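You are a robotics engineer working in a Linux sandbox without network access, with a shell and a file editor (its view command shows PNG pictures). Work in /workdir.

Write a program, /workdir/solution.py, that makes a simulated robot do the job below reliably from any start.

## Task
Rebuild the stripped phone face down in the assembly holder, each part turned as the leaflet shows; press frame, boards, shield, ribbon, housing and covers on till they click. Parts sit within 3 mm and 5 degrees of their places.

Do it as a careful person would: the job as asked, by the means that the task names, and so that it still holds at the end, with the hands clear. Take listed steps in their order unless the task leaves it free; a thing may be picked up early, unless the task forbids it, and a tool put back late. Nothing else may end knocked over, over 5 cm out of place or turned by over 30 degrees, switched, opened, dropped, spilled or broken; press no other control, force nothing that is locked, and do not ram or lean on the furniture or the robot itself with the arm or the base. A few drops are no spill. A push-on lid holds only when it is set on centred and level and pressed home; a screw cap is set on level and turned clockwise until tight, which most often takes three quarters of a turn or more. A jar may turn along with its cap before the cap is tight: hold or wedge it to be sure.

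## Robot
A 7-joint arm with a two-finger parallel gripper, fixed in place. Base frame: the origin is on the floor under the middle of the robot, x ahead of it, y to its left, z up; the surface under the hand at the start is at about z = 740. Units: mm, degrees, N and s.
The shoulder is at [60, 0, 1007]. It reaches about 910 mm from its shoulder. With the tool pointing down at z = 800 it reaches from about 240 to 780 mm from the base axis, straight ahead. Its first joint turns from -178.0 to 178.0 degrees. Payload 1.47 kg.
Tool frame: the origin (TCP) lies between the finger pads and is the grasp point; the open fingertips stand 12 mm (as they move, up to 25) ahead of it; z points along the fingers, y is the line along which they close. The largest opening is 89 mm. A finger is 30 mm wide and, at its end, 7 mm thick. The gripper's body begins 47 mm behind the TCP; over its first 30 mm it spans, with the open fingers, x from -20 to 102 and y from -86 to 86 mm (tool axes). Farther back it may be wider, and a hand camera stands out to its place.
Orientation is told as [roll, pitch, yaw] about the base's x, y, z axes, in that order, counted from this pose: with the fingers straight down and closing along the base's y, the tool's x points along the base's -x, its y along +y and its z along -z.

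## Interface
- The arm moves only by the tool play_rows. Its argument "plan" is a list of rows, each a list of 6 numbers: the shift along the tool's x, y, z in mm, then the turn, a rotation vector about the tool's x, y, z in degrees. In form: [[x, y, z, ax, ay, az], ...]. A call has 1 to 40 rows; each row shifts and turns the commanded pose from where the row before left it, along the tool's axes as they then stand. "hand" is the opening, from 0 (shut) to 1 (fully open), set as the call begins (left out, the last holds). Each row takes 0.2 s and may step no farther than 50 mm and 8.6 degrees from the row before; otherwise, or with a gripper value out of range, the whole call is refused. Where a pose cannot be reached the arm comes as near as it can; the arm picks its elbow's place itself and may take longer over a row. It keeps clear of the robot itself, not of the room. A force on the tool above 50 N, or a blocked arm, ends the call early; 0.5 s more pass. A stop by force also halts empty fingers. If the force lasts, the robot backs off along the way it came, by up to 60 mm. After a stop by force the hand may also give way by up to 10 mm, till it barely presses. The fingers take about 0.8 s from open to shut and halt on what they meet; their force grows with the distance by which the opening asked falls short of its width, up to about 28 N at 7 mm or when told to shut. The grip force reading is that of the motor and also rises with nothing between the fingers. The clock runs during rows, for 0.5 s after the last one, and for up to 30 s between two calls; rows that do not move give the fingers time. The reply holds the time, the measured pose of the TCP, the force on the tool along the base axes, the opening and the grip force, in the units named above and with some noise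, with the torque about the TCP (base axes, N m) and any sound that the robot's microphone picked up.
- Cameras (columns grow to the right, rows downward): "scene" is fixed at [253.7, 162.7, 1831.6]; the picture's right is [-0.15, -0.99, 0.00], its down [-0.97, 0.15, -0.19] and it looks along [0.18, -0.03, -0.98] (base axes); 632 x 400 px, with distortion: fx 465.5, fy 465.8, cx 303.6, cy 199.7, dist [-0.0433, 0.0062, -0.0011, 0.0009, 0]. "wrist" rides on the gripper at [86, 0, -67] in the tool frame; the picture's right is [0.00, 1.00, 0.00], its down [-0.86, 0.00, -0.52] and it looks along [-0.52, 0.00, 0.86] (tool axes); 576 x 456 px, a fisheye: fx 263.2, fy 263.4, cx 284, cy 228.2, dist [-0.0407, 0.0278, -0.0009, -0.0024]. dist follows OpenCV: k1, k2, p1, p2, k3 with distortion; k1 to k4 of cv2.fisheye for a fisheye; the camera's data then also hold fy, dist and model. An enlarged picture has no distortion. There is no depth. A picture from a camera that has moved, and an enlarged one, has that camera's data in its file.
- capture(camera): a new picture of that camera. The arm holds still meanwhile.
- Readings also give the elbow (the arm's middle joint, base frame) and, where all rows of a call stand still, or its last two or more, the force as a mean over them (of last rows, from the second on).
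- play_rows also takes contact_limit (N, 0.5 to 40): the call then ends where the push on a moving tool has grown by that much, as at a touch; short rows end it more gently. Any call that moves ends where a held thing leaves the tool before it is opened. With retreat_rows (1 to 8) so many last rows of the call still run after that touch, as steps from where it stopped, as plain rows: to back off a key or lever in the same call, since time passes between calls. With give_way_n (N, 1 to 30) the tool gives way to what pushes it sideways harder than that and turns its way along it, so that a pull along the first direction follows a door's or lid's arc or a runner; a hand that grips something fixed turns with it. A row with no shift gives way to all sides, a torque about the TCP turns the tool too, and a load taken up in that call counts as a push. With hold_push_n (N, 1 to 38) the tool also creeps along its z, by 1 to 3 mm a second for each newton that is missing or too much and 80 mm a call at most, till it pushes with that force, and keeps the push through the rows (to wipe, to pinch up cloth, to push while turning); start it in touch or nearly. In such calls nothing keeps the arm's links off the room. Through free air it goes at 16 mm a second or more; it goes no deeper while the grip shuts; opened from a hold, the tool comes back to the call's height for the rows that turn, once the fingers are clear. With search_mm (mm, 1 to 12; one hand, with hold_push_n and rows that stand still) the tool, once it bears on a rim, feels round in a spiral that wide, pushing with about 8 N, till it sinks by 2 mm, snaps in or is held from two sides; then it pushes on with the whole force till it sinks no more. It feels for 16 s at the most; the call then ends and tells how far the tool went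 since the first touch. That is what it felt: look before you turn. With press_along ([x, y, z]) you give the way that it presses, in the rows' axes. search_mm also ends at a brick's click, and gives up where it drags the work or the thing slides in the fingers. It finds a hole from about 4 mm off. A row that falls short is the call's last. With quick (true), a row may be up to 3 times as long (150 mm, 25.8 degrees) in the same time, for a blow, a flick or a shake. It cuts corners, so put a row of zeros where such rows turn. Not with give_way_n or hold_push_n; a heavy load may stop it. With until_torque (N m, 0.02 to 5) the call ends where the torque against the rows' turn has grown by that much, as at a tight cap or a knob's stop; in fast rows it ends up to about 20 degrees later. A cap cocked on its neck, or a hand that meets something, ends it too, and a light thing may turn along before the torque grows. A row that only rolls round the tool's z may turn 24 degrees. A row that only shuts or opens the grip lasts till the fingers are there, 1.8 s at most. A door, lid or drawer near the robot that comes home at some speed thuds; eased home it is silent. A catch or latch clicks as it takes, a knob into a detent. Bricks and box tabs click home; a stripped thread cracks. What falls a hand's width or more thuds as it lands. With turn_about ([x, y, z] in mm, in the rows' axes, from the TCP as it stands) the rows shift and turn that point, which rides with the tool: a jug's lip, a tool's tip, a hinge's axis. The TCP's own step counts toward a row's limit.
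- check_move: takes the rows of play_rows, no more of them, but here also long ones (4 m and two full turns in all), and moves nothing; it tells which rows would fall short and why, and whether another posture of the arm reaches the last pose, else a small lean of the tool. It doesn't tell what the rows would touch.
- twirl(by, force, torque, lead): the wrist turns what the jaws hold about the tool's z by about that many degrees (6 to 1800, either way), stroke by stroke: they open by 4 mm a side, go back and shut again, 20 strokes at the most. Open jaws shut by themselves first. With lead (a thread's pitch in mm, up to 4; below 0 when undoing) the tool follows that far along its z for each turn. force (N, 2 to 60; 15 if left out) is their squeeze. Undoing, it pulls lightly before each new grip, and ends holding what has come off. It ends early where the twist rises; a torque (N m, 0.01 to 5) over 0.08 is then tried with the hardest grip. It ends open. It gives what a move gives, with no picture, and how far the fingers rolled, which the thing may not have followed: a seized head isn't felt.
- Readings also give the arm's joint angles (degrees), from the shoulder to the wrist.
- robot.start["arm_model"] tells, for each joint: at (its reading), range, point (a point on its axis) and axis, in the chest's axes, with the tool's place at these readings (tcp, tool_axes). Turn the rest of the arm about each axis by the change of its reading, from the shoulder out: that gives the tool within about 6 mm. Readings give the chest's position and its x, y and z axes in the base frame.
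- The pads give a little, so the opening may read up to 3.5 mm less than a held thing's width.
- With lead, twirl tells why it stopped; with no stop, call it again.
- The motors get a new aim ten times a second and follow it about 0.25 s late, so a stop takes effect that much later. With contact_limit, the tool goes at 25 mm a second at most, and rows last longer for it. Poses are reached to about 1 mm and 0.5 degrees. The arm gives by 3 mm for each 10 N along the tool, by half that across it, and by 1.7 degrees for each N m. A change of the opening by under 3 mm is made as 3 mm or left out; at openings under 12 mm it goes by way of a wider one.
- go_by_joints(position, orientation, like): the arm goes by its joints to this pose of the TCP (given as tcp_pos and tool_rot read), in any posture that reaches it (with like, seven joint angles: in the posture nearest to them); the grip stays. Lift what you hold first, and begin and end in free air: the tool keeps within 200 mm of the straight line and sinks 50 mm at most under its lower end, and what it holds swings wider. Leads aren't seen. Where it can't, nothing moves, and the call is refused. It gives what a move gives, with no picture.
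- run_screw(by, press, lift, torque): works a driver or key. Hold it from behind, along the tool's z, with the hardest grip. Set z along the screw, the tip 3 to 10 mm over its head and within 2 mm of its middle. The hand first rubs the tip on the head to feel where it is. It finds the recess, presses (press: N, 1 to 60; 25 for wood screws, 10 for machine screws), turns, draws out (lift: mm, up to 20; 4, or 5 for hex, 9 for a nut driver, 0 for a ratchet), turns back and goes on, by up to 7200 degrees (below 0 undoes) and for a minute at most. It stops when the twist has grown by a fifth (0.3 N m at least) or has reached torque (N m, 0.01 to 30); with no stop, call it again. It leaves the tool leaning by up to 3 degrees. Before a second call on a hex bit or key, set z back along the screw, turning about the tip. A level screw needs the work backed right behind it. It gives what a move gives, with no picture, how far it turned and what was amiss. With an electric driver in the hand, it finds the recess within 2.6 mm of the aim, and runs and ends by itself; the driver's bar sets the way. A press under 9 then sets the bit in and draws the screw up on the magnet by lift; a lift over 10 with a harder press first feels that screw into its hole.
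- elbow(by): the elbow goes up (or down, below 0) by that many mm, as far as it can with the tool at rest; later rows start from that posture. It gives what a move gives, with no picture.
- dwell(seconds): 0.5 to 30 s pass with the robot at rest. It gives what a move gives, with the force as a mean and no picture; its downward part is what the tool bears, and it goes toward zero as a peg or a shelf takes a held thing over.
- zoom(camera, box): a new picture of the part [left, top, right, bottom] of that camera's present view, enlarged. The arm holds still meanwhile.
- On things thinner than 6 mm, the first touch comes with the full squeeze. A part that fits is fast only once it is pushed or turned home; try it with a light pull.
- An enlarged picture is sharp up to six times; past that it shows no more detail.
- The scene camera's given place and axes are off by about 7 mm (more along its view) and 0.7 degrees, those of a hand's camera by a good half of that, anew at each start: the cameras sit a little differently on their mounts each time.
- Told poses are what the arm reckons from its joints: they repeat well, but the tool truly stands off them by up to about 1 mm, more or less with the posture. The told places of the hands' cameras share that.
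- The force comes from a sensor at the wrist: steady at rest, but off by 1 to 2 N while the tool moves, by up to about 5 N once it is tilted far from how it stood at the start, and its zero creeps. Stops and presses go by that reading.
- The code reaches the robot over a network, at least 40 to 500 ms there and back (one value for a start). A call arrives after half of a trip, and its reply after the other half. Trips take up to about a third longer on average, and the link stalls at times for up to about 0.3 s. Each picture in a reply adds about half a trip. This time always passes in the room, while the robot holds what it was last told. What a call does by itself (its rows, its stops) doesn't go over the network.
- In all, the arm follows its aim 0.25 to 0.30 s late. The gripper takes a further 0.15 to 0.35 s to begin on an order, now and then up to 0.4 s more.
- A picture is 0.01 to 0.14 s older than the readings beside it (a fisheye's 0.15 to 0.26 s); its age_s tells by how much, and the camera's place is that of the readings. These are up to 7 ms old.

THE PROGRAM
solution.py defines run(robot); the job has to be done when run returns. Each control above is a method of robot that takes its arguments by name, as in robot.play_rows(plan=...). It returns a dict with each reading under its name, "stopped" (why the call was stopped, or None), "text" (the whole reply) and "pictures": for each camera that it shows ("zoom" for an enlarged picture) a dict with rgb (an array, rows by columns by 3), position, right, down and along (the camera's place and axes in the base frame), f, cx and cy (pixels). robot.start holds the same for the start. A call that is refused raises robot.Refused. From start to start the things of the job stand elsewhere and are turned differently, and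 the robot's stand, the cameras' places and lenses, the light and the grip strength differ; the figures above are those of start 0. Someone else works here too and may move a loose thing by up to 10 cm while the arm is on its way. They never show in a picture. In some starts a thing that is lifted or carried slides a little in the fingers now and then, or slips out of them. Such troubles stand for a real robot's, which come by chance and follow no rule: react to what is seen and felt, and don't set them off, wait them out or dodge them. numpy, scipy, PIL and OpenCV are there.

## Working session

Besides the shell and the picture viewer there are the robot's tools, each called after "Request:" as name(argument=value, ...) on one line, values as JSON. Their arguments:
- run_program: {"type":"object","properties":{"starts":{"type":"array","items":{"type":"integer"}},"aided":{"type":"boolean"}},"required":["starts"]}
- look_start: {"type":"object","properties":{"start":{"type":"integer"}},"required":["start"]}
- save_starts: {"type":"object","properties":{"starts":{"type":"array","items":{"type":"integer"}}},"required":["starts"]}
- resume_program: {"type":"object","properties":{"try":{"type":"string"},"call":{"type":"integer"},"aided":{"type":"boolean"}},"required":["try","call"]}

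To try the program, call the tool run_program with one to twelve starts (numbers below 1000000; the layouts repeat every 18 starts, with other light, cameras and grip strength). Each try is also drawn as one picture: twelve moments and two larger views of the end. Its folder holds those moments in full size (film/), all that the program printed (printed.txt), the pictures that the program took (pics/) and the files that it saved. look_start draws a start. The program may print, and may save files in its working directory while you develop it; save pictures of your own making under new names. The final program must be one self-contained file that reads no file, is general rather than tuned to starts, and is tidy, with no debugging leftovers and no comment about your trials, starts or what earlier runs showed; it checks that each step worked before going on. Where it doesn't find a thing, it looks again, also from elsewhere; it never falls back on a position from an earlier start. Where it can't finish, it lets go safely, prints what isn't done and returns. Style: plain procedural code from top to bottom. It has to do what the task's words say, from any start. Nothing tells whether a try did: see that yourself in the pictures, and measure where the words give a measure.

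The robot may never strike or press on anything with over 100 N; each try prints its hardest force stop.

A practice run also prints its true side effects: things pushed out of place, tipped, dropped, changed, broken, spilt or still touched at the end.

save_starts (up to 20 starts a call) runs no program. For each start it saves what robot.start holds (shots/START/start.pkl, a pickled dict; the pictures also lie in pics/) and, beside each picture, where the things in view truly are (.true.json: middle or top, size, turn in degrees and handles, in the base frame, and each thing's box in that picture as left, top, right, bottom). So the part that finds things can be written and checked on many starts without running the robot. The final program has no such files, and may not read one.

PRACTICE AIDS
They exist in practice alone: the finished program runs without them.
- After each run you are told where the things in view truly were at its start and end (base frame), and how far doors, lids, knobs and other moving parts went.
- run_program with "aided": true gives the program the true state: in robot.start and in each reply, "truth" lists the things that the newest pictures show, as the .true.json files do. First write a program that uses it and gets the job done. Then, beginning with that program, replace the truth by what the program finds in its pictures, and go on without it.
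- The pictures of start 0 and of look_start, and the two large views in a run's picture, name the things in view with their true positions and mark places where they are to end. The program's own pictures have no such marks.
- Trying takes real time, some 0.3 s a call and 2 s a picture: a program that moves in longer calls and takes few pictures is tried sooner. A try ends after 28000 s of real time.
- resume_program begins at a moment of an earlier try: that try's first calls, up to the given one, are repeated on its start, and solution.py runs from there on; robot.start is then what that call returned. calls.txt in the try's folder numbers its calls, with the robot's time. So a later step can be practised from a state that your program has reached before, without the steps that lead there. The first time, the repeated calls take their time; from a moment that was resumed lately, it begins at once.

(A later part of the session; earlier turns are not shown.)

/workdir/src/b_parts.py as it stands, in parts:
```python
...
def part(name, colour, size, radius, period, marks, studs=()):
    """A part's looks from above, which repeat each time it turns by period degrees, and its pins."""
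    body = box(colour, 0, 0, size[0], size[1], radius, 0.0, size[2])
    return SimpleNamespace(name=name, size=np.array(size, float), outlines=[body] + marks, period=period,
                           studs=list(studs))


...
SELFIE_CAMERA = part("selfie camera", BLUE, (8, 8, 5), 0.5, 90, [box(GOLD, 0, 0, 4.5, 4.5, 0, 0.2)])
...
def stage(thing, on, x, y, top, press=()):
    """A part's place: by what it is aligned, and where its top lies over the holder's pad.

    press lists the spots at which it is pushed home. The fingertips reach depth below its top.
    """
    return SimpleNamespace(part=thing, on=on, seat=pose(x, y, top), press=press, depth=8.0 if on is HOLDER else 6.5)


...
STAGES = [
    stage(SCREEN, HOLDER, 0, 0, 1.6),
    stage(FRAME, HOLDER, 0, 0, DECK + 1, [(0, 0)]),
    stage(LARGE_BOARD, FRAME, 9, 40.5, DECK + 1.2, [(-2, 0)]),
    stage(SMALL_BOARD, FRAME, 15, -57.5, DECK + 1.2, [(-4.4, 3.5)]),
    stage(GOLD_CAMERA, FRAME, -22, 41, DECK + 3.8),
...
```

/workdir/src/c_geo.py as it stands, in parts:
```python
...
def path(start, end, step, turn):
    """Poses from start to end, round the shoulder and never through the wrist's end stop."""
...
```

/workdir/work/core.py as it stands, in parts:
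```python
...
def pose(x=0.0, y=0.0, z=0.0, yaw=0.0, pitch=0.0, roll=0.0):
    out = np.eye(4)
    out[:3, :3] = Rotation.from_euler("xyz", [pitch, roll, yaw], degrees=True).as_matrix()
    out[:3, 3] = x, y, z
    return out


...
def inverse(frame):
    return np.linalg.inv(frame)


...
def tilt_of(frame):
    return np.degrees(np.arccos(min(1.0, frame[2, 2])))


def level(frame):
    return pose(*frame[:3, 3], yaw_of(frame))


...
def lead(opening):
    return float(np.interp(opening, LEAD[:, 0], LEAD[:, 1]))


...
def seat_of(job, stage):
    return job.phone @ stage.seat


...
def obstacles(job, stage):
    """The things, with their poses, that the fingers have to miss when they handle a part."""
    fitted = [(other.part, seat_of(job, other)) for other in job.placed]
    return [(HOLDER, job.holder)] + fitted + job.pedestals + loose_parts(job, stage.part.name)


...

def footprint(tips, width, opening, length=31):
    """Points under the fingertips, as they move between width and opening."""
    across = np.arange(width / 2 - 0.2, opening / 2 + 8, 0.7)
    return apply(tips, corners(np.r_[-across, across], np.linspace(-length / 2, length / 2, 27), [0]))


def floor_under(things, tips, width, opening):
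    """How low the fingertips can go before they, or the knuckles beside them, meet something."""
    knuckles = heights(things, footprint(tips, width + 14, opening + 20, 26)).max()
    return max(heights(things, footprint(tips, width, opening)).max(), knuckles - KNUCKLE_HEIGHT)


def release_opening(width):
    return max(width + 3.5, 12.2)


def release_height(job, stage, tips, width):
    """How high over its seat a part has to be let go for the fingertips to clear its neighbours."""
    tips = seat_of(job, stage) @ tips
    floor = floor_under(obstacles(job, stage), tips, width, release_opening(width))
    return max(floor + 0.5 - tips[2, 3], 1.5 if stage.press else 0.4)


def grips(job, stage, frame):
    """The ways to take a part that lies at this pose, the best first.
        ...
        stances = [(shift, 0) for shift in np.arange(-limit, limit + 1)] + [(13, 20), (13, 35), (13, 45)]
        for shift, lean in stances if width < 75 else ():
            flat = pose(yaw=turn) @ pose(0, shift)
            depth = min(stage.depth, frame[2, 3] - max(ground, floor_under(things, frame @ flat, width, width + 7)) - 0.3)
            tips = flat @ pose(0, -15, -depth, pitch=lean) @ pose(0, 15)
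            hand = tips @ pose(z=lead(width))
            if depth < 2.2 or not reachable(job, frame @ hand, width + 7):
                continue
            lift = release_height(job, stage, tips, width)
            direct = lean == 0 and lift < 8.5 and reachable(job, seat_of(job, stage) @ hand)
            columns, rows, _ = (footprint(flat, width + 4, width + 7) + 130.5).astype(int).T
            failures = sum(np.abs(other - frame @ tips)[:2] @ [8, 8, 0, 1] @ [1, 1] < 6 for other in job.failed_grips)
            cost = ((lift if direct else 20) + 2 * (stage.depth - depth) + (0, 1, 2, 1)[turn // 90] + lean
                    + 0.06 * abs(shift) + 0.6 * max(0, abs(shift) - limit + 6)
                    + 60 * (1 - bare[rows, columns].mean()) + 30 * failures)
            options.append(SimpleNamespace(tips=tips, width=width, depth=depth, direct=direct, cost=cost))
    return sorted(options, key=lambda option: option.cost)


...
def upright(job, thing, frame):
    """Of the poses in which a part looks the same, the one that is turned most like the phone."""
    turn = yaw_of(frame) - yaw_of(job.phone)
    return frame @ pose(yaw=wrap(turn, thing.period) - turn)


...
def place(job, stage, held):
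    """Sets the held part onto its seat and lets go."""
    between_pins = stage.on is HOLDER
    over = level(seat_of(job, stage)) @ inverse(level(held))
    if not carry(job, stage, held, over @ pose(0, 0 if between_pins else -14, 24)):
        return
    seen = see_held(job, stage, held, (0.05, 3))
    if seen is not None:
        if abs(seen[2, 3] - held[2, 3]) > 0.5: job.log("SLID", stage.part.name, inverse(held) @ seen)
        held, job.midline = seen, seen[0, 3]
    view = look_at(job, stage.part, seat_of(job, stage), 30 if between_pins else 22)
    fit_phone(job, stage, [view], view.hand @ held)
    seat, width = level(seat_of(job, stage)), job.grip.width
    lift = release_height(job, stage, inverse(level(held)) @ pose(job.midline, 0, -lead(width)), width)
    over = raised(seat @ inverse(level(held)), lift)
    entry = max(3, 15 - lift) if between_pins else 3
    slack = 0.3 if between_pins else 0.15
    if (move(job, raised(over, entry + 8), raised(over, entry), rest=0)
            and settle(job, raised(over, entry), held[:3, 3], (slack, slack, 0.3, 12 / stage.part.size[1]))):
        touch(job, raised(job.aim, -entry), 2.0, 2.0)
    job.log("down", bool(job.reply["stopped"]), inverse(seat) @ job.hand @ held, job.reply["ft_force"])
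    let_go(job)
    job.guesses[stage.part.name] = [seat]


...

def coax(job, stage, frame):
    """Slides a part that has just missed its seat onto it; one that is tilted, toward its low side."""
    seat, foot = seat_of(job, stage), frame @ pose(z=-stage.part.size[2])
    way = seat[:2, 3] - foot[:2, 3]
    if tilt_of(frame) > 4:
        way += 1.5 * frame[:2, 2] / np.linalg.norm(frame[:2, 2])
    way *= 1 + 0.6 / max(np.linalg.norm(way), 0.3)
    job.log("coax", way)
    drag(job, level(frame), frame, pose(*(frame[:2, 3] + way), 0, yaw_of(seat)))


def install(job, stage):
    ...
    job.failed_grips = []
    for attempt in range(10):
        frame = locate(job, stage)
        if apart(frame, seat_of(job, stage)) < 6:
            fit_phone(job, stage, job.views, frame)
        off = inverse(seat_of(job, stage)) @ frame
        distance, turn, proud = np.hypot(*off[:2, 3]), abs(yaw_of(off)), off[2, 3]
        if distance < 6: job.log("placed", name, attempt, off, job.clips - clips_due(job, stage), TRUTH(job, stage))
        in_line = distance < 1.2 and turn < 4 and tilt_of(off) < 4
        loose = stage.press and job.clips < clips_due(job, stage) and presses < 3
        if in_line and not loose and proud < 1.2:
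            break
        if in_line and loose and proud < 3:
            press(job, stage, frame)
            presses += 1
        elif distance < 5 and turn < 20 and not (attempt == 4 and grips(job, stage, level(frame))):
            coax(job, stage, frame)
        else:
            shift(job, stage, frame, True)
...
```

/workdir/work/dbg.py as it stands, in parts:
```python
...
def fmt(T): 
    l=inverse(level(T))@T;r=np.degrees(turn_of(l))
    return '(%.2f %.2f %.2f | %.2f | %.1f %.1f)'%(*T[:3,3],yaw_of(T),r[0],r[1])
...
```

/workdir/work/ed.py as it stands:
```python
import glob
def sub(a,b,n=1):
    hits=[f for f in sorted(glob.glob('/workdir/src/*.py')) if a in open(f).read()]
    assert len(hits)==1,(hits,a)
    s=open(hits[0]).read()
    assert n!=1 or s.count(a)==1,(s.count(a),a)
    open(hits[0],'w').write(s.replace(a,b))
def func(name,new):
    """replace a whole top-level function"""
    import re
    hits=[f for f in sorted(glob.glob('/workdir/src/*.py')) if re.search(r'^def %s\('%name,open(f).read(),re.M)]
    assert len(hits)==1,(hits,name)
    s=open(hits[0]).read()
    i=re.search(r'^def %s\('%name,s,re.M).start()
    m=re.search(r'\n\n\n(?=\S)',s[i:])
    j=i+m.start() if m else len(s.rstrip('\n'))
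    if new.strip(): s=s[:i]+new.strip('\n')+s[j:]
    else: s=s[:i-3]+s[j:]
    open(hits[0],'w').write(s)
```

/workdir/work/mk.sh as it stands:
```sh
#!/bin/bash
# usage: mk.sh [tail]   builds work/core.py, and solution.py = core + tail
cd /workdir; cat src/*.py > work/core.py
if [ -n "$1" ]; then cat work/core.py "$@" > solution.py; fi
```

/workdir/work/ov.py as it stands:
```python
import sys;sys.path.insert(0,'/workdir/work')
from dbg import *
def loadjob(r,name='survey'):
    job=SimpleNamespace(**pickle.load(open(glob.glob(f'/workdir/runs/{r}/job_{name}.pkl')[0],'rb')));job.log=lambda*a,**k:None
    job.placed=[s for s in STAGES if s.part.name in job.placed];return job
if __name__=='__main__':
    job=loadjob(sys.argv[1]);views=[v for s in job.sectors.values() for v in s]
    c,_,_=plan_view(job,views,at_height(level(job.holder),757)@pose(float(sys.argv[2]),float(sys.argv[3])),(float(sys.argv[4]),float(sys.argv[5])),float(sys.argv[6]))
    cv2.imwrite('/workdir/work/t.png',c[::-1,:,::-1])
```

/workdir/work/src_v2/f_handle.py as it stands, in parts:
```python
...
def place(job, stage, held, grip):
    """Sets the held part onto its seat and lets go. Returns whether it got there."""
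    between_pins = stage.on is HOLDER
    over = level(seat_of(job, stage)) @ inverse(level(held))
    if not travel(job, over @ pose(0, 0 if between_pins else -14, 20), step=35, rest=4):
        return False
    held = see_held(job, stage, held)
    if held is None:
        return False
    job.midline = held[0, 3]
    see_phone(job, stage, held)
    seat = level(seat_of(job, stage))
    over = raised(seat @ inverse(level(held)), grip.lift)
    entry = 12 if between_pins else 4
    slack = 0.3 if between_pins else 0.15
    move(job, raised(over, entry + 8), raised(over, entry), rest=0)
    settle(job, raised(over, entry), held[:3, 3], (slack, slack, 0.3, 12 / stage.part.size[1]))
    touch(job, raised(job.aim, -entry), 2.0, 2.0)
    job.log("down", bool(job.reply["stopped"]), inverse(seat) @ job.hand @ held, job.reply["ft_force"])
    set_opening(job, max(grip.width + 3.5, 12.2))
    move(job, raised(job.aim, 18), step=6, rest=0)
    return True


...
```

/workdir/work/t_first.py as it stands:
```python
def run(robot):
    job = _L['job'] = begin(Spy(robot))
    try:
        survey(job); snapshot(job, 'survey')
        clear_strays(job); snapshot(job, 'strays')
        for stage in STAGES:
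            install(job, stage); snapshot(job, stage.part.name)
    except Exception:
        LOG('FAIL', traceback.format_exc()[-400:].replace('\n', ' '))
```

```bash
cd /workdir/work; cat > e5.py <<'EOF'
from ed import *
sub("def footprint(tips, width, opening, length=31):","def footprint(tips, width, opening, length=32):")
func("release_height",'''
def release_height(job, stage, tips, width):
    """How high over its seat a part has to be let go for the fingertips to clear its neighbours."""
    tips = seat_of(job, stage) @ tips
    return floor_under(obstacles(job, stage), tips, width, release_opening(width)) + 0.5 - tips[2, 3]
''')
sub("            lift = release_height(job, stage, tips, width)\n","            lift = max(release_height(job, stage, tips, width), -3)\n")
sub("cost = ((lift if direct else 20)","cost = ((max(lift, 0) if direct else 20)")
sub("depth=depth, direct=direct, cost=cost))","depth=depth, lift=lift, direct=direct, cost=cost))")
sub('''    lift = release_height(job, stage, inverse(level(held)) @ pose(job.midline, 0, -lead(width)), width)
''','''    deeper = held[2, 3] + lead(job.grip.width) - job.grip.depth
    lift = max(job.grip.lift + deeper, 1.5 if stage.press else 0.4)
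''')
sub("    seat, width = level(seat_of(job, stage)), job.grip.width\n","    seat = level(seat_of(job, stage))\n")
sub('''def coax(job, stage, frame):''','''def skew(thing, frame):
    """How much higher a part's highest corner lies than its middle."""
    return np.abs(frame[2, :2]) @ thing.size[:2] / 2


def coax(job, stage, frame):''')
sub("    if tilt_of(frame) > 4:\n","    if skew(stage.part, frame) > 0.8:\n")
sub("in_line = distance < 1.2 and turn < 4 and tilt_of(off) < 4","in_line = distance < 1.2 and turn < 4 and skew(stage.part, off) < (1.6 if stage.press else 0.8)")
sub("not loose and proud < 1.2:","not loose and proud < (2.0 if stage.press else 1.5):")
sub("lift = max(release_height(job, stage, tips, width), -3)","lift = release_height(job, stage, tips, width)")
EOF
python3 e5.py; cd ..; grep -n "tilt_of" src/*.py | cut -c1-120; work/mk.sh work/t_log.py work/t_first.py; cat > work/d2.py <<'EOF'
import sys;sys.path.insert(0,'/workdir/work')
from ov import *
job=loadjob('034_start16');job.failed_grips=[];job.placed=[]
for s in STAGES:
    if job.guesses[s.part.name] and s.part is not SELFIE_CAMERA:
        f=upright(job,s.part,job.guesses[s.part.name][0]);g=grips(job,s,f)[0]
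        print(s.part.name,fmt(g.tips),round(g.lift,1),g.direct,round(g.cost,1))
    job.placed.append(s)
EOF
python3 work/d2.py
```

```text
src/a_math.py:40:def tilt_of(frame):
screen (0.00 0.00 -8.00 | 0.00 | 0.0 0.0) -1.1 True 0.0
frame (0.00 0.00 -8.00 | 0.00 | 0.0 0.0) 3.9 True 3.9
large board (0.00 7.00 -6.50 | 0.00 | 0.0 0.0) 6.7 True 7.1
small board (0.00 0.00 -6.50 | 0.00 | 0.0 0.0) 6.9 True 6.9
gold camera (0.00 7.00 -6.50 | 0.00 | 0.0 0.0) 5.4 True 5.8
large camera (0.00 -5.00 -6.50 | 0.00 | 0.0 0.0) 5.4 True 5.7
ear speaker (0.00 -5.00 -6.50 | 0.00 | 0.0 0.0) 6.3 True 6.6
vibration motor (0.00 0.00 -6.50 | 0.00 | 0.0 0.0) 5.2 True 5.2
loudspeaker (0.00 7.00 -6.50 | 0.00 | 0.0 0.0) 4.9 True 5.3
headphone jack (0.00 7.00 -6.50 | 0.00 | 0.0 0.0) 7.5 True 7.9
battery (0.00 3.00 -6.50 | 0.00 | 0.0 0.0) 5.1 True 5.3
shield (0.00 2.00 -6.50 | 0.00 | 0.0 0.0) 5.1 True 5.2
ribbon (0.00 3.00 -6.50 | 0.00 | 0.0 0.0) 6.1 True 6.3
housing (0.00 0.00 -8.00 | 0.00 | 0.0 0.0) 3.4 True 3.4
back plate (0.00 0.00 -8.00 | 0.00 | 0.0 0.0) 7.2 True 7.2
lens cover (0.00 0.00 -6.50 | 0.00 | 0.0 0.0) 4.6 True 4.6
```

Request:
run_program(starts=[36,38,39,42,43,44,45,46,47,49,50,51], aided=true)

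```text
start 36: the program ran to its end; ended at 1213 s after 631 calls; force stops 0; side effects: none; picture: runs/035_start36/film.png
truly, at the start (base frame, mm): copper backed screen middle [428.0, 358.0, 754.0], turned -92.0 degrees; large camera module middle [623.0, 205.0, 756.0], turned -105.0 degrees; gold camera module middle [611.0, 162.0, 756.0], turned -105.0 degrees; red ear speaker middle [571.0, 173.0, 755.0], turned -105.0 degrees; black loudspeaker middle [502.0, 238.0, 756.0], turned -105.0 degrees; yellow headphone jack middle [530.0, 184.0, 756.0], turned -105.0 degrees; white pouch battery middle [360.0, -98.0, 755.0], turned -71.0 degrees; pocketed middle frame middle [431.0, 458.0, 756.0], turned -92.0 degrees; large teal circuit board middle [487.0, -35.0, 754.0], turned -71.0 degrees; small teal port board middle [440.0, -51.0, 755.0], turned -71.0 degrees; silver shield can middle [490.0, 195.0, 754.0], turned -105.0 degrees; orange ribbon link middle [481.0, -84.0, 753.0], turned -71.0 degrees; black inner housing middle [516.0, -210.0, 752.0], turned -89.0 degrees; steel blue back plate middle [517.0, -310.0, 754.0], turned -89.0 degrees; twin lens cover middle [451.0, 229.0, 755.0], turned -105.0 degrees; wide parts rest middle [429.0, 408.0, 746.0], turned -92.0 degrees
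truly, at the end (base frame, mm): copper backed screen middle [497.0, 75.0, 759.0], turned -89.0 degrees; large camera module middle [555.0, 98.0, 764.0], turned -90.0 degrees; gold camera module middle [538.0, 98.0, 764.0], turned -90.0 degrees; round vibration motor middle [447.0, 99.0, 764.0], turned -100.0 degrees; white pouch battery middle [488.0, 75.0, 764.0], turned -90.0 degrees; pocketed middle frame middle [497.0, 75.0, 763.0], turned -90.0 degrees; orange ribbon link middle [487.0, 54.0, 767.0], turned -90.0 degrees; black inner housing middle [497.0, 75.0, 767.0], turned -90.0 degrees; steel blue back plate middle [544.0, -207.0, 752.0], turned -91.0 degrees; twin lens cover middle [451.0, 229.0, 755.0], turned -105.0 degrees; wide parts rest middle [517.0, -260.0, 746.0], turned -89.0 degrees; circuit rest middle [418.0, -78.0, 746.0], turned -71.0 degrees; phone rebuild leaflet middle [798.0, 48.0, 873.0], turned -88.0 degrees

start 38: the program ran to its end; ended at 1115 s after 521 calls; force stops 0; side effects: none; picture: runs/035_start38/film.png
truly, at the start (base frame, mm): copper backed screen middle [439.0, 365.0, 754.0], turned -109.0 degrees; large camera module middle [462.0, 228.0, 756.0], turned -94.0 degrees; gold camera module middle [460.0, 184.0, 756.0], turned -94.0 degrees; red ear speaker middle [418.0, 187.0, 755.0], turned -94.0 degrees; black loudspeaker middle [337.0, 237.0, 756.0], turned -94.0 degrees; yellow headphone jack middle [376.0, 190.0, 756.0], turned -94.0 degrees; white pouch battery middle [362.0, -93.0, 755.0], turned -86.0 degrees; pocketed middle frame middle [470.0, 460.0, 756.0], turned -109.0 degrees; large teal circuit board middle [502.0, -66.0, 754.0], turned -86.0 degrees; small teal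 port board middle [452.0, -69.0, 755.0], turned -86.0 degrees; silver shield can middle [334.0, 193.0, 754.0], turned -94.0 degrees; orange ribbon link middle [482.0, -112.0, 753.0], turned -86.0 degrees; black inner housing middle [392.0, -209.0, 752.0], turned -82.0 degrees; steel blue back plate middle [406.0, -308.0, 754.0], turned -82.0 degrees; twin lens cover middle [289.0, 218.0, 755.0], turned -94.0 degrees; small parts rest middle [377.0, 212.0, 746.0], turned -94.0 degrees
truly, at the end (base frame, mm): copper backed screen middle [447.0, 75.0, 759.0], turned -90.0 degrees; pocketed middle frame middle [447.0, 75.0, 763.0], turned -90.0 degrees; black inner housing middle [447.0, 75.0, 767.0], turned -90.0 degrees; steel blue back plate middle [447.0, 75.0, 770.0], turned -90.0 degrees; twin lens cover middle [497.0, 97.0, 771.0], turned -89.0 degrees; small parts rest middle [377.0, 212.0, 746.0], turned -94.0 degrees; circuit rest middle [423.0, -89.0, 746.0], turned -86.0 degrees; phone rebuild leaflet middle [728.0, 179.0, 873.0], turned -101.0 degrees; wide parts rest middle [455.0, 413.0, 746.0], turned -109.0 degrees; wide parts rest middle [399.0, -259.0, 746.0], turned -82.0 degrees

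start 39: the program ran to its end; ended at 1217 s after 566 calls; force stops 0; side effects: none; picture: runs/035_start39/film.png
truly, at the start (base frame, mm): copper backed screen middle [218.0, 535.0, 754.0], turned -36.0 degrees; large camera module middle [319.0, 507.0, 756.0], turned -43.0 degrees; gold camera module middle [351.0, 477.0, 756.0], turned -43.0 degrees; blue selfie camera middle [198.0, 563.0, 757.0], turned -96.0 degrees; red ear speaker middle [322.0, 446.0, 755.0], turned -43.0 degrees; black loudspeaker middle [233.0, 415.0, 756.0], turned -43.0 degrees; yellow headphone jack middle [294.0, 416.0, 756.0], turned -43.0 degrees; white pouch battery middle [441.0, 218.0, 755.0], turned -41.0 degrees; pocketed middle frame middle [137.0, 594.0, 756.0], turned -36.0 degrees; large teal circuit board middle [520.0, 336.0, 754.0], turned -41.0 degrees; small teal port board middle [487.0, 299.0, 755.0], turned -41.0 degrees; silver shield can middle [265.0, 385.0, 754.0], turned -43.0 degrees; orange ribbon link middle [539.0, 291.0, 753.0], turned -41.0 degrees; black inner housing middle [544.0, 154.0, 752.0], turned -34.0 degrees; steel blue back plate middle [627.0, 98.0, 754.0], turned -34.0 degrees; twin lens cover middle [217.0, 367.0, 755.0], turned -43.0 degrees
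truly, at the end (base frame, mm): copper backed screen middle [404.0, 369.0, 759.0], turned -45.0 degrees; pocketed middle frame middle [404.0, 369.0, 763.0], turned -45.0 degrees; black inner housing middle [404.0, 369.0, 767.0], turned -45.0 degrees; steel blue back plate middle [404.0, 369.0, 770.0], turned -45.0 degrees; twin lens cover middle [424.0, 420.0, 771.0], turned -45.0 degrees; small parts rest middle [278.0, 431.0, 746.0], turned -43.0 degrees; circuit rest middle [481.0, 264.0, 746.0], turned -41.0 degrees; phone rebuild leaflet middle [662.0, 466.0, 873.0], turned -39.0 degrees; wide parts rest middle [177.0, 565.0, 746.0], turned -36.0 degrees; wide parts rest middle [585.0, 126.0, 746.0], turned -34.0 degrees

start 42: the program ran to its end; ended at 1129 s after 548 calls; force stops 0; side effects: none; picture: runs/035_start42/film.png
truly, at the start (base frame, mm): copper backed screen middle [268.0, 609.0, 754.0], turned -46.0 degrees; large camera module middle [334.0, 512.0, 756.0], turned -56.0 degrees; gold camera module middle [358.0, 476.0, 756.0], turned -56.0 degrees; red ear speaker middle [323.0, 452.0, 755.0], turned -56.0 degrees; black loudspeaker middle [229.0, 443.0, 756.0], turned -56.0 degrees; yellow headphone jack middle [288.0, 429.0, 756.0], turned -56.0 degrees; white pouch battery middle [501.0, 243.0, 755.0], turned -27.0 degrees; pocketed middle frame middle [198.0, 681.0, 756.0], turned -46.0 degrees; large teal circuit board middle [548.0, 377.0, 754.0], turned -27.0 degrees; small teal port board middle [526.0, 332.0, 755.0], turned -27.0 degrees; silver shield can middle [253.0, 406.0, 754.0], turned -56.0 degrees; orange ribbon link middle [578.0, 337.0, 753.0], turned -27.0 degrees; black inner housing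 middle [645.0, 228.0, 752.0], turned -49.0 degrees; steel blue back plate middle [711.0, 153.0, 754.0], turned -49.0 degrees; twin lens cover middle [202.0, 399.0, 755.0], turned -56.0 degrees; small parts rest middle [276.0, 448.0, 746.0], turned -56.0 degrees
truly, at the end (base frame, mm): copper backed screen middle [439.0, 404.0, 759.0], turned -45.0 degrees; pocketed middle frame middle [439.0, 404.0, 763.0], turned -45.0 degrees; black inner housing middle [439.0, 404.0, 767.0], turned -45.0 degrees; steel blue back plate middle [439.0, 404.0, 770.0], turned -44.0 degrees; twin lens cover middle [459.0, 456.0, 771.0], turned -44.0 degrees; circuit rest middle [528.0, 297.0, 746.0], turned -27.0 degrees; phone rebuild leaflet middle [585.0, 613.0, 873.0], turned -40.0 degrees; small parts rest middle [276.0, 448.0, 746.0], turned -56.0 degrees; wide parts rest middle [233.0, 645.0, 746.0], turned -46.0 degrees; wide parts rest middle [678.0, 190.0, 746.0], turned -49.0 degrees

start 43: the program ran to its end; ended at 1125 s after 539 calls; force stops 0; side effects: none; picture: runs/035_start43/film.png
truly, at the start (base frame, mm): copper backed screen middle [470.0, 291.0, 754.0], turned -100.0 degrees; large camera module middle [544.0, 186.0, 756.0], turned -83.0 degrees; gold camera module middle [550.0, 143.0, 756.0], turned -83.0 degrees; blue selfie camera middle [459.0, 270.0, 757.0], turned 84.0 degrees; red ear speaker middle [508.0, 138.0, 755.0], turned -83.0 degrees; black loudspeaker middle [419.0, 172.0, 756.0], turned -83.0 degrees; yellow headphone jack middle [466.0, 133.0, 756.0], turned -83.0 degrees; white pouch battery middle [361.0, -65.0, 755.0], turned -114.0 degrees; pocketed middle frame middle [488.0, 389.0, 756.0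], turned -100.0 degrees; large teal circuit board middle [497.0, -106.0, 754.0], turned -114.0 degrees; small teal port board middle [452.0, -86.0, 755.0], turned -114.0 degrees; silver shield can middle [424.0, 128.0, 754.0], turned -83.0 degrees; orange ribbon link middle [459.0, -137.0, 753.0], turned -114.0 degrees; black inner housing middle [450.0, -250.0, 752.0], turned -74.0 degrees; steel blue back plate middle [477.0, -347.0, 754.0], turned -74.0 degrees; twin lens cover middle [376.0, 144.0, 755.0], turned -83.0 degrees
truly, at the end (base frame, mm): copper backed screen middle [497.0, 25.0, 759.0], turned -90.0 degrees; pocketed middle frame middle [497.0, 25.0, 763.0], turned -90.0 degrees; black inner housing middle [497.0, 25.0, 767.0], turned -90.0 degrees; steel blue back plate middle [497.0, 25.0, 770.0], turned -90.0 degrees; twin lens cover middle [547.0, 48.0, 771.0], turned -90.0 degrees; small parts rest middle [464.0, 155.0, 746.0], turned -83.0 degrees; circuit rest middle [417.0, -90.0, 746.0], turned -114.0 degrees; phone rebuild leaflet middle [789.0, 54.0, 873.0], turned -101.0 degrees; wide parts rest middle [479.0, 340.0, 746.0], turned -100.0 degrees; wide parts rest middle [464.0, -299.0, 746.0], turned -74.0 degrees

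start 44: the program ran to its end; ended at 1211 s after 580 calls; force stops 0; side effects: none; picture: runs/035_start44/film.png
truly, at the start (base frame, mm): copper backed screen middle [553.0, 304.0, 754.0], turned -90.0 degrees; large camera module middle [430.0, 205.0, 756.0], turned -63.0 degrees; gold camera module middle [450.0, 165.0, 756.0], turned -63.0 degrees; red ear speaker middle [412.0, 147.0, 755.0], turned -63.0 degrees; round vibration motor middle [355.0, 167.0, 755.0], turned -63.0 degrees; black loudspeaker middle [318.0, 149.0, 756.0], turned -63.0 degrees; yellow headphone jack middle [375.0, 128.0, 756.0], turned -63.0 degrees; white pouch battery middle [348.0, -114.0, 755.0], turned -85.0 degrees; pocketed middle frame middle [554.0, 404.0, 756.0], turned -90.0 degrees; large teal circuit board middle [487.0, -84.0, 754.0], turned -85.0 degrees; small teal port board middle [437.0, -88.0, 755.0], turned -85.0 degrees; silver shield can middle [337.0, 109.0, 754.0], turned -63.0 degrees; orange ribbon link middle [469.0, -129.0, 753.0], turned -85.0 degrees; black inner housing middle [484.0, -261.0, 752.0], turned -105.0 degrees; steel blue back plate middle [458.0, -357.0, 754.0], turned -105.0 degrees; twin lens cover middle [286.0, 108.0, 755.0], turned -63.0 degrees
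truly, at the end (base frame, mm): copper backed screen middle [447.0, 25.0, 759.0], turned -90.0 degrees; pocketed middle frame middle [447.0, 25.0, 763.0], turned -90.0 degrees; black inner housing middle [447.0, 25.0, 767.0], turned -90.0 degrees; steel blue back plate middle [447.0, 25.0, 770.0], turned -90.0 degrees; twin lens cover middle [497.0, 47.0, 771.0], turned -89.0 degrees; small parts rest middle [365.0, 147.0, 746.0], turned -63.0 degrees; circuit rest middle [409.0, -109.0, 746.0], turned -85.0 degrees; phone rebuild leaflet middle [714.0, -35.0, 873.0], turned -82.0 degrees; wide parts rest middle [554.0, 354.0, 746.0], turned -90.0 degrees; wide parts rest middle [471.0, -309.0, 746.0], turned -105.0 degrees

start 45: the program ran to its end; ended at 1367 s after 631 calls; force stops 0; side effects: none; picture: runs/035_start45/film.png
truly, at the start (base frame, mm): copper backed screen middle [115.0, 602.0, 754.0], turned -67.0 degrees; large camera module middle [229.0, 572.0, 756.0], turned -44.0 degrees; gold camera module middle [260.0, 541.0, 756.0], turned -44.0 degrees; red ear speaker middle [231.0, 511.0, 755.0], turned -44.0 degrees; black loudspeaker middle [141.0, 481.0, 756.0], turned -44.0 degrees; white pouch battery middle [369.0, 258.0, 755.0], turned -48.0 degrees; pocketed middle frame middle [76.0, 694.0, 756.0], turned -67.0 degrees; large teal circuit board middle [462.0, 366.0, 754.0], turned -48.0 degrees; small teal port board middle [424.0, 332.0, 755.0], turned -48.0 degrees; silver shield can middle [173.0, 450.0, 754.0], turned -44.0 degrees; orange ribbon link middle [475.0, 318.0, 753.0], turned -48.0 degrees; black inner housing middle [570.0, 284.0, 752.0], turned -41.0 degrees; steel blue back plate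 middle [646.0, 218.0, 754.0], turned -41.0 degrees; twin lens cover middle [125.0, 433.0, 755.0], turned -44.0 degrees; small parts rest middle [186.0, 496.0, 746.0], turned -44.0 degrees; circuit rest middle [414.0, 299.0, 746.0], turned -48.0 degrees
truly, at the end (base frame, mm): copper backed screen middle [334.0, 440.0, 759.0], turned -45.0 degrees; pocketed middle frame middle [334.0, 440.0, 763.0], turned -45.0 degrees; black inner housing middle [334.0, 440.0, 767.0], turned -45.0 degrees; steel blue back plate middle [334.0, 440.0, 770.0], turned -45.0 degrees; twin lens cover middle [353.0, 491.0, 771.0], turned -44.0 degrees; small parts rest middle [186.0, 496.0, 746.0], turned -44.0 degrees; circuit rest middle [414.0, 299.0, 746.0], turned -48.0 degrees; phone rebuild leaflet middle [519.0, 680.0, 873.0], turned -51.0 degrees; wide parts rest middle [95.0, 648.0, 746.0], turned -67.0 degrees; wide parts rest middle [608.0, 251.0, 746.0], turned -41.0 degrees

start 46: the program ran to its end; ended at 1143 s after 583 calls; force stops 0; side effects: none; picture: runs/035_start46/film.png
truly, at the start (base frame, mm): copper backed screen middle [171.0, 606.0, 754.0], turned -35.0 degrees; large camera module middle [288.0, 526.0, 756.0], turned -46.0 degrees; gold camera module middle [318.0, 495.0, 756.0], turned -46.0 degrees; blue selfie camera middle [172.0, 424.0, 748.0], turned -160.0 degrees; red ear speaker middle [288.0, 465.0, 755.0], turned -46.0 degrees; round vibration motor middle [227.0, 468.0, 755.0], turned -46.0 degrees; black loudspeaker middle [197.0, 439.0, 756.0], turned -46.0 degrees; yellow headphone jack middle [258.0, 436.0, 756.0], turned -46.0 degrees; white pouch battery middle [357.0, 211.0, 755.0], turned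 -67.0 degrees; pocketed middle frame middle [90.0, 664.0, 756.0], turned -35.0 degrees; large teal circuit board middle [480.0, 283.0, 754.0], turned -67.0 degrees; small teal port board middle [434.0, 263.0, 755.0], turned -67.0 degrees; silver shield can middle [228.0, 407.0, 754.0], turned -46.0 degrees; orange ribbon link middle [477.0, 234.0, 753.0], turned -67.0 degrees; black inner housing middle [584.0, 209.0, 752.0], turned -41.0 degrees; steel blue back plate middle [658.0, 143.0, 754.0], turned -41.0 degrees
truly, at the end (base frame, mm): copper backed screen middle [369.0, 404.0, 759.0], turned -45.0 degrees; pocketed middle frame middle [369.0, 404.0, 763.0], turned -45.0 degrees; black inner housing middle [369.0, 404.0, 767.0], turned -45.0 degrees; steel blue back plate middle [369.0, 404.0, 770.0], turned -45.0 degrees; twin lens cover middle [389.0, 455.0, 771.0], turned -44.0 degrees; small parts rest middle [243.0, 452.0, 746.0], turned -46.0 degrees; circuit rest middle [413.0, 235.0, 747.0], turned -67.0 degrees; phone rebuild leaflet middle [593.0, 595.0, 873.0], turned -63.0 degrees; wide parts rest middle [131.0, 635.0, 746.0], turned -35.0 degrees; wide parts rest middle [621.0, 176.0, 746.0], turned -41.0 degrees

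start 47: the program ran to its end; ended at 1151 s after 530 calls; force stops 0; side effects: none; picture: runs/035_start47/film.png
truly, at the start (base frame, mm): copper backed screen middle [569.0, 329.0, 754.0], turned -92.0 degrees; large camera module middle [576.0, 214.0, 756.0], turned -95.0 degrees; gold camera module middle [573.0, 170.0, 756.0], turned -95.0 degrees; blue selfie camera middle [308.0, 17.0, 743.0], turned -109.0 degrees; red ear speaker middle [531.0, 173.0, 755.0], turned -95.0 degrees; round vibration motor middle [492.0, 220.0, 755.0], turned -95.0 degrees; black loudspeaker middle [451.0, 224.0, 756.0], turned -95.0 degrees; yellow headphone jack middle [489.0, 176.0, 756.0], turned -95.0 degrees; white pouch battery middle [426.0, -46.0, 755.0], turned -94.0 degrees; pocketed middle frame middle [572.0, 429.0, 756.0], turned -92.0 degrees; large teal circuit board middle [568.0, -39.0, 754.0], turned -94.0 degrees; small teal port board middle [518.0, -35.0, 755.0], turned -94.0 degrees; silver shield can middle [447.0, 180.0, 754.0], turned -95.0 degrees; orange ribbon link middle [543.0, -81.0, 753.0], turned -94.0 degrees; black inner housing middle [370.0, -172.0, 752.0], turned -86.0 degrees; steel blue back plate middle [377.0, -272.0, 754.0], turned -86.0 degrees
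truly, at the end (base frame, mm): copper backed screen middle [497.0, 75.0, 759.0], turned -90.0 degrees; pocketed middle frame middle [497.0, 75.0, 763.0], turned -90.0 degrees; black inner housing middle [497.0, 75.0, 767.0], turned -90.0 degrees; steel blue back plate middle [497.0, 75.0, 770.0], turned -90.0 degrees; twin lens cover middle [547.0, 98.0, 771.0], turned -90.0 degrees; small parts rest middle [491.0, 198.0, 746.0], turned -95.0 degrees; circuit rest middle [487.0, -50.0, 746.0], turned -94.0 degrees; phone rebuild leaflet middle [751.0, 31.0, 873.0], turned -91.0 degrees; wide parts rest middle [571.0, 379.0, 746.0], turned -92.0 degrees; wide parts rest middle [374.0, -222.0, 746.0], turned -86.0 degrees

start 49: the program ran to its end; ended at 120 s after 61 calls; force stops 0; side effects: none; picture: runs/035_start49/film.png
truly, at the start (base frame, mm): copper backed screen middle [173.0, 560.0, 754.0], turned -49.0 degrees; large camera module middle [293.0, 531.0, 756.0], turned -43.0 degrees; gold camera module middle [325.0, 501.0, 756.0], turned -43.0 degrees; red ear speaker middle [297.0, 470.0, 755.0], turned -43.0 degrees; round vibration motor middle [236.0, 469.0, 755.0], turned -43.0 degrees; black loudspeaker middle [207.0, 439.0, 756.0], turned -43.0 degrees; yellow headphone jack middle [268.0, 439.0, 756.0], turned -43.0 degrees; white pouch battery middle [422.0, 176.0, 755.0], turned -45.0 degrees; pocketed middle frame middle [107.0, 636.0, 756.0], turned -49.0 degrees; large teal circuit board middle [509.0, 288.0, 754.0], turned -45.0 degrees; small teal port board middle [474.0, 253.0, 755.0], turned -45.0 degrees; silver shield can middle [240.0, 409.0, 754.0], turned -43.0 degrees; orange ribbon link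 middle [524.0, 242.0, 753.0], turned -45.0 degrees; black inner housing middle [543.0, 120.0, 752.0], turned -47.0 degrees; steel blue back plate middle [611.0, 47.0, 754.0], turned -47.0 degrees; twin lens cover middle [192.0, 390.0, 755.0], turned -43.0 degrees
truly, at the end (base frame, mm): copper backed screen middle [173.0, 560.0, 754.0], turned -49.0 degrees; large camera module middle [293.0, 531.0, 756.0], turned -43.0 degrees; blue selfie camera middle [395.0, 457.0, 743.0], turned 152.0 degrees; red ear speaker middle [297.0, 470.0, 755.0], turned -43.0 degrees; round vibration motor middle [236.0, 469.0, 755.0], turned -43.0 degrees; black loudspeaker middle [207.0, 439.0, 756.0], turned -43.0 degrees; yellow headphone jack middle [268.0, 439.0, 756.0], turned -43.0 degrees; white pouch battery middle [422.0, 176.0, 755.0], turned -45.0 degrees; pocketed middle frame middle [107.0, 636.0, 756.0], turned -49.0 degrees; large teal circuit board middle [509.0, 288.0, 754.0], turned -45.0 degrees; small teal port board middle [474.0, 253.0, 755.0], turned -45.0 degrees; silver shield can middle [240.0, 409.0, 754.0], turned -43.0 degrees; orange ribbon link middle [524.0, 242.0, 753.0], turned -45.0 degrees; black inner housing middle [543.0, 120.0, 752.0], turned -47.0 degrees; steel blue back plate middle [611.0, 47.0, 754.0], turned -47.0 degrees; twin lens cover middle [192.0, 390.0, 755.0], turned -43.0 degrees

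start 50: the program ran to its end; ended at 1174 s after 594 calls; force stops 0; side effects: none; picture: runs/035_start50/film.png
truly, at the start (base frame, mm): copper backed screen middle [397.0, 212.0, 754.0], turned -113.0 degrees; large camera module middle [528.0, 86.0, 756.0], turned -94.0 degrees; gold camera module middle [525.0, 42.0, 756.0], turned -94.0 degrees; red ear speaker middle [483.0, 45.0, 755.0], turned -94.0 degrees; round vibration motor middle [445.0, 92.0, 755.0], turned -94.0 degrees; black loudspeaker middle [403.0, 95.0, 756.0], turned -94.0 degrees; yellow headphone jack middle [442.0, 48.0, 756.0], turned -94.0 degrees; white pouch battery middle [363.0, -213.0, 755.0], turned -88.0 degrees; pocketed middle frame middle [435.0, 305.0, 756.0], turned -113.0 degrees; large teal circuit board middle [503.0, -191.0, 754.0], turned -88.0 degrees; small teal port board middle [453.0, -193.0, 755.0], turned -88.0 degrees; silver shield can middle [400.0, 51.0, 754.0], turned -94.0 degrees; orange ribbon link middle [483.0, -236.0, 753.0], turned -88.0 degrees; black inner housing middle [345.0, -316.0, 752.0], turned -95.0 degrees; steel blue back plate middle [337.0, -416.0, 754.0], turned -95.0 degrees; twin lens cover middle [355.0, 76.0, 755.0], turned -94.0 degrees
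truly, at the end (base frame, mm): copper backed screen middle [447.0, -75.0, 759.0], turned -90.0 degrees; pocketed middle frame middle [447.0, -75.0, 763.0], turned -90.0 degrees; black inner housing middle [447.0, -75.0, 767.0], turned -90.0 degrees; steel blue back plate middle [447.0, -75.0, 770.0], turned -90.0 degrees; twin lens cover middle [497.0, -52.0, 771.0], turned -89.0 degrees; small parts rest middle [443.0, 70.0, 746.0], turned -94.0 degrees; circuit rest middle [424.0, -212.0, 746.0], turned -88.0 degrees; phone rebuild leaflet middle [745.0, -78.0, 873.0], turned -80.0 degrees; wide parts rest middle [416.0, 259.0, 746.0], turned -113.0 degrees; wide parts rest middle [341.0, -366.0, 746.0], turned -95.0 degrees

start 51: the program ran to its end; ended at 1301 s after 575 calls; force stops 0; side effects: none; picture: runs/035_start51/film.png
truly, at the start (base frame, mm): copper backed screen middle [260.0, 438.0, 754.0], turned -47.0 degrees; large camera module middle [484.0, 530.0, 756.0], turned -48.0 degrees; gold camera module middle [513.0, 497.0, 756.0], turned -48.0 degrees; red ear speaker middle [482.0, 469.0, 755.0], turned -48.0 degrees; black loudspeaker middle [390.0, 445.0, 756.0], turned -48.0 degrees; yellow headphone jack middle [451.0, 441.0, 756.0], turned -48.0 degrees; white pouch battery middle [567.0, 215.0, 755.0], turned -50.0 degrees; pocketed middle frame middle [192.0, 511.0, 756.0], turned -47.0 degrees; large teal circuit board middle [663.0, 320.0, 754.0], turned -50.0 degrees; small teal port board middle [625.0, 288.0, 755.0], turned -50.0 degrees; silver shield can middle [420.0, 413.0, 754.0], turned -48.0 degrees; orange ribbon link middle [674.0, 272.0, 753.0], turned -50.0 degrees; black inner housing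 middle [634.0, 112.0, 752.0], turned -50.0 degrees; steel blue back plate middle [698.0, 35.0, 754.0], turned -50.0 degrees; twin lens cover middle [371.0, 398.0, 755.0], turned -48.0 degrees; circuit rest middle [613.0, 255.0, 746.0], turned -50.0 degrees
truly, at the end (base frame, mm): copper backed screen middle [510.0, 334.0, 759.0], turned -45.0 degrees; pocketed middle frame middle [510.0, 334.0, 763.0], turned -45.0 degrees; black inner housing middle [510.0, 334.0, 767.0], turned -45.0 degrees; steel blue back plate middle [510.0, 334.0, 770.0], turned -44.0 degrees; twin lens cover middle [529.0, 385.0, 771.0], turned -45.0 degrees; small parts rest middle [436.0, 457.0, 746.0], turned -48.0 degrees; circuit rest middle [613.0, 255.0, 746.0], turned -50.0 degrees; phone rebuild leaflet middle [694.0, 542.0, 873.0], turned -49.0 degrees; wide parts rest middle [226.0, 475.0, 746.0], turned -47.0 degrees; wide parts rest middle [666.0, 73.0, 746.0], turned -50.0 degrees
```

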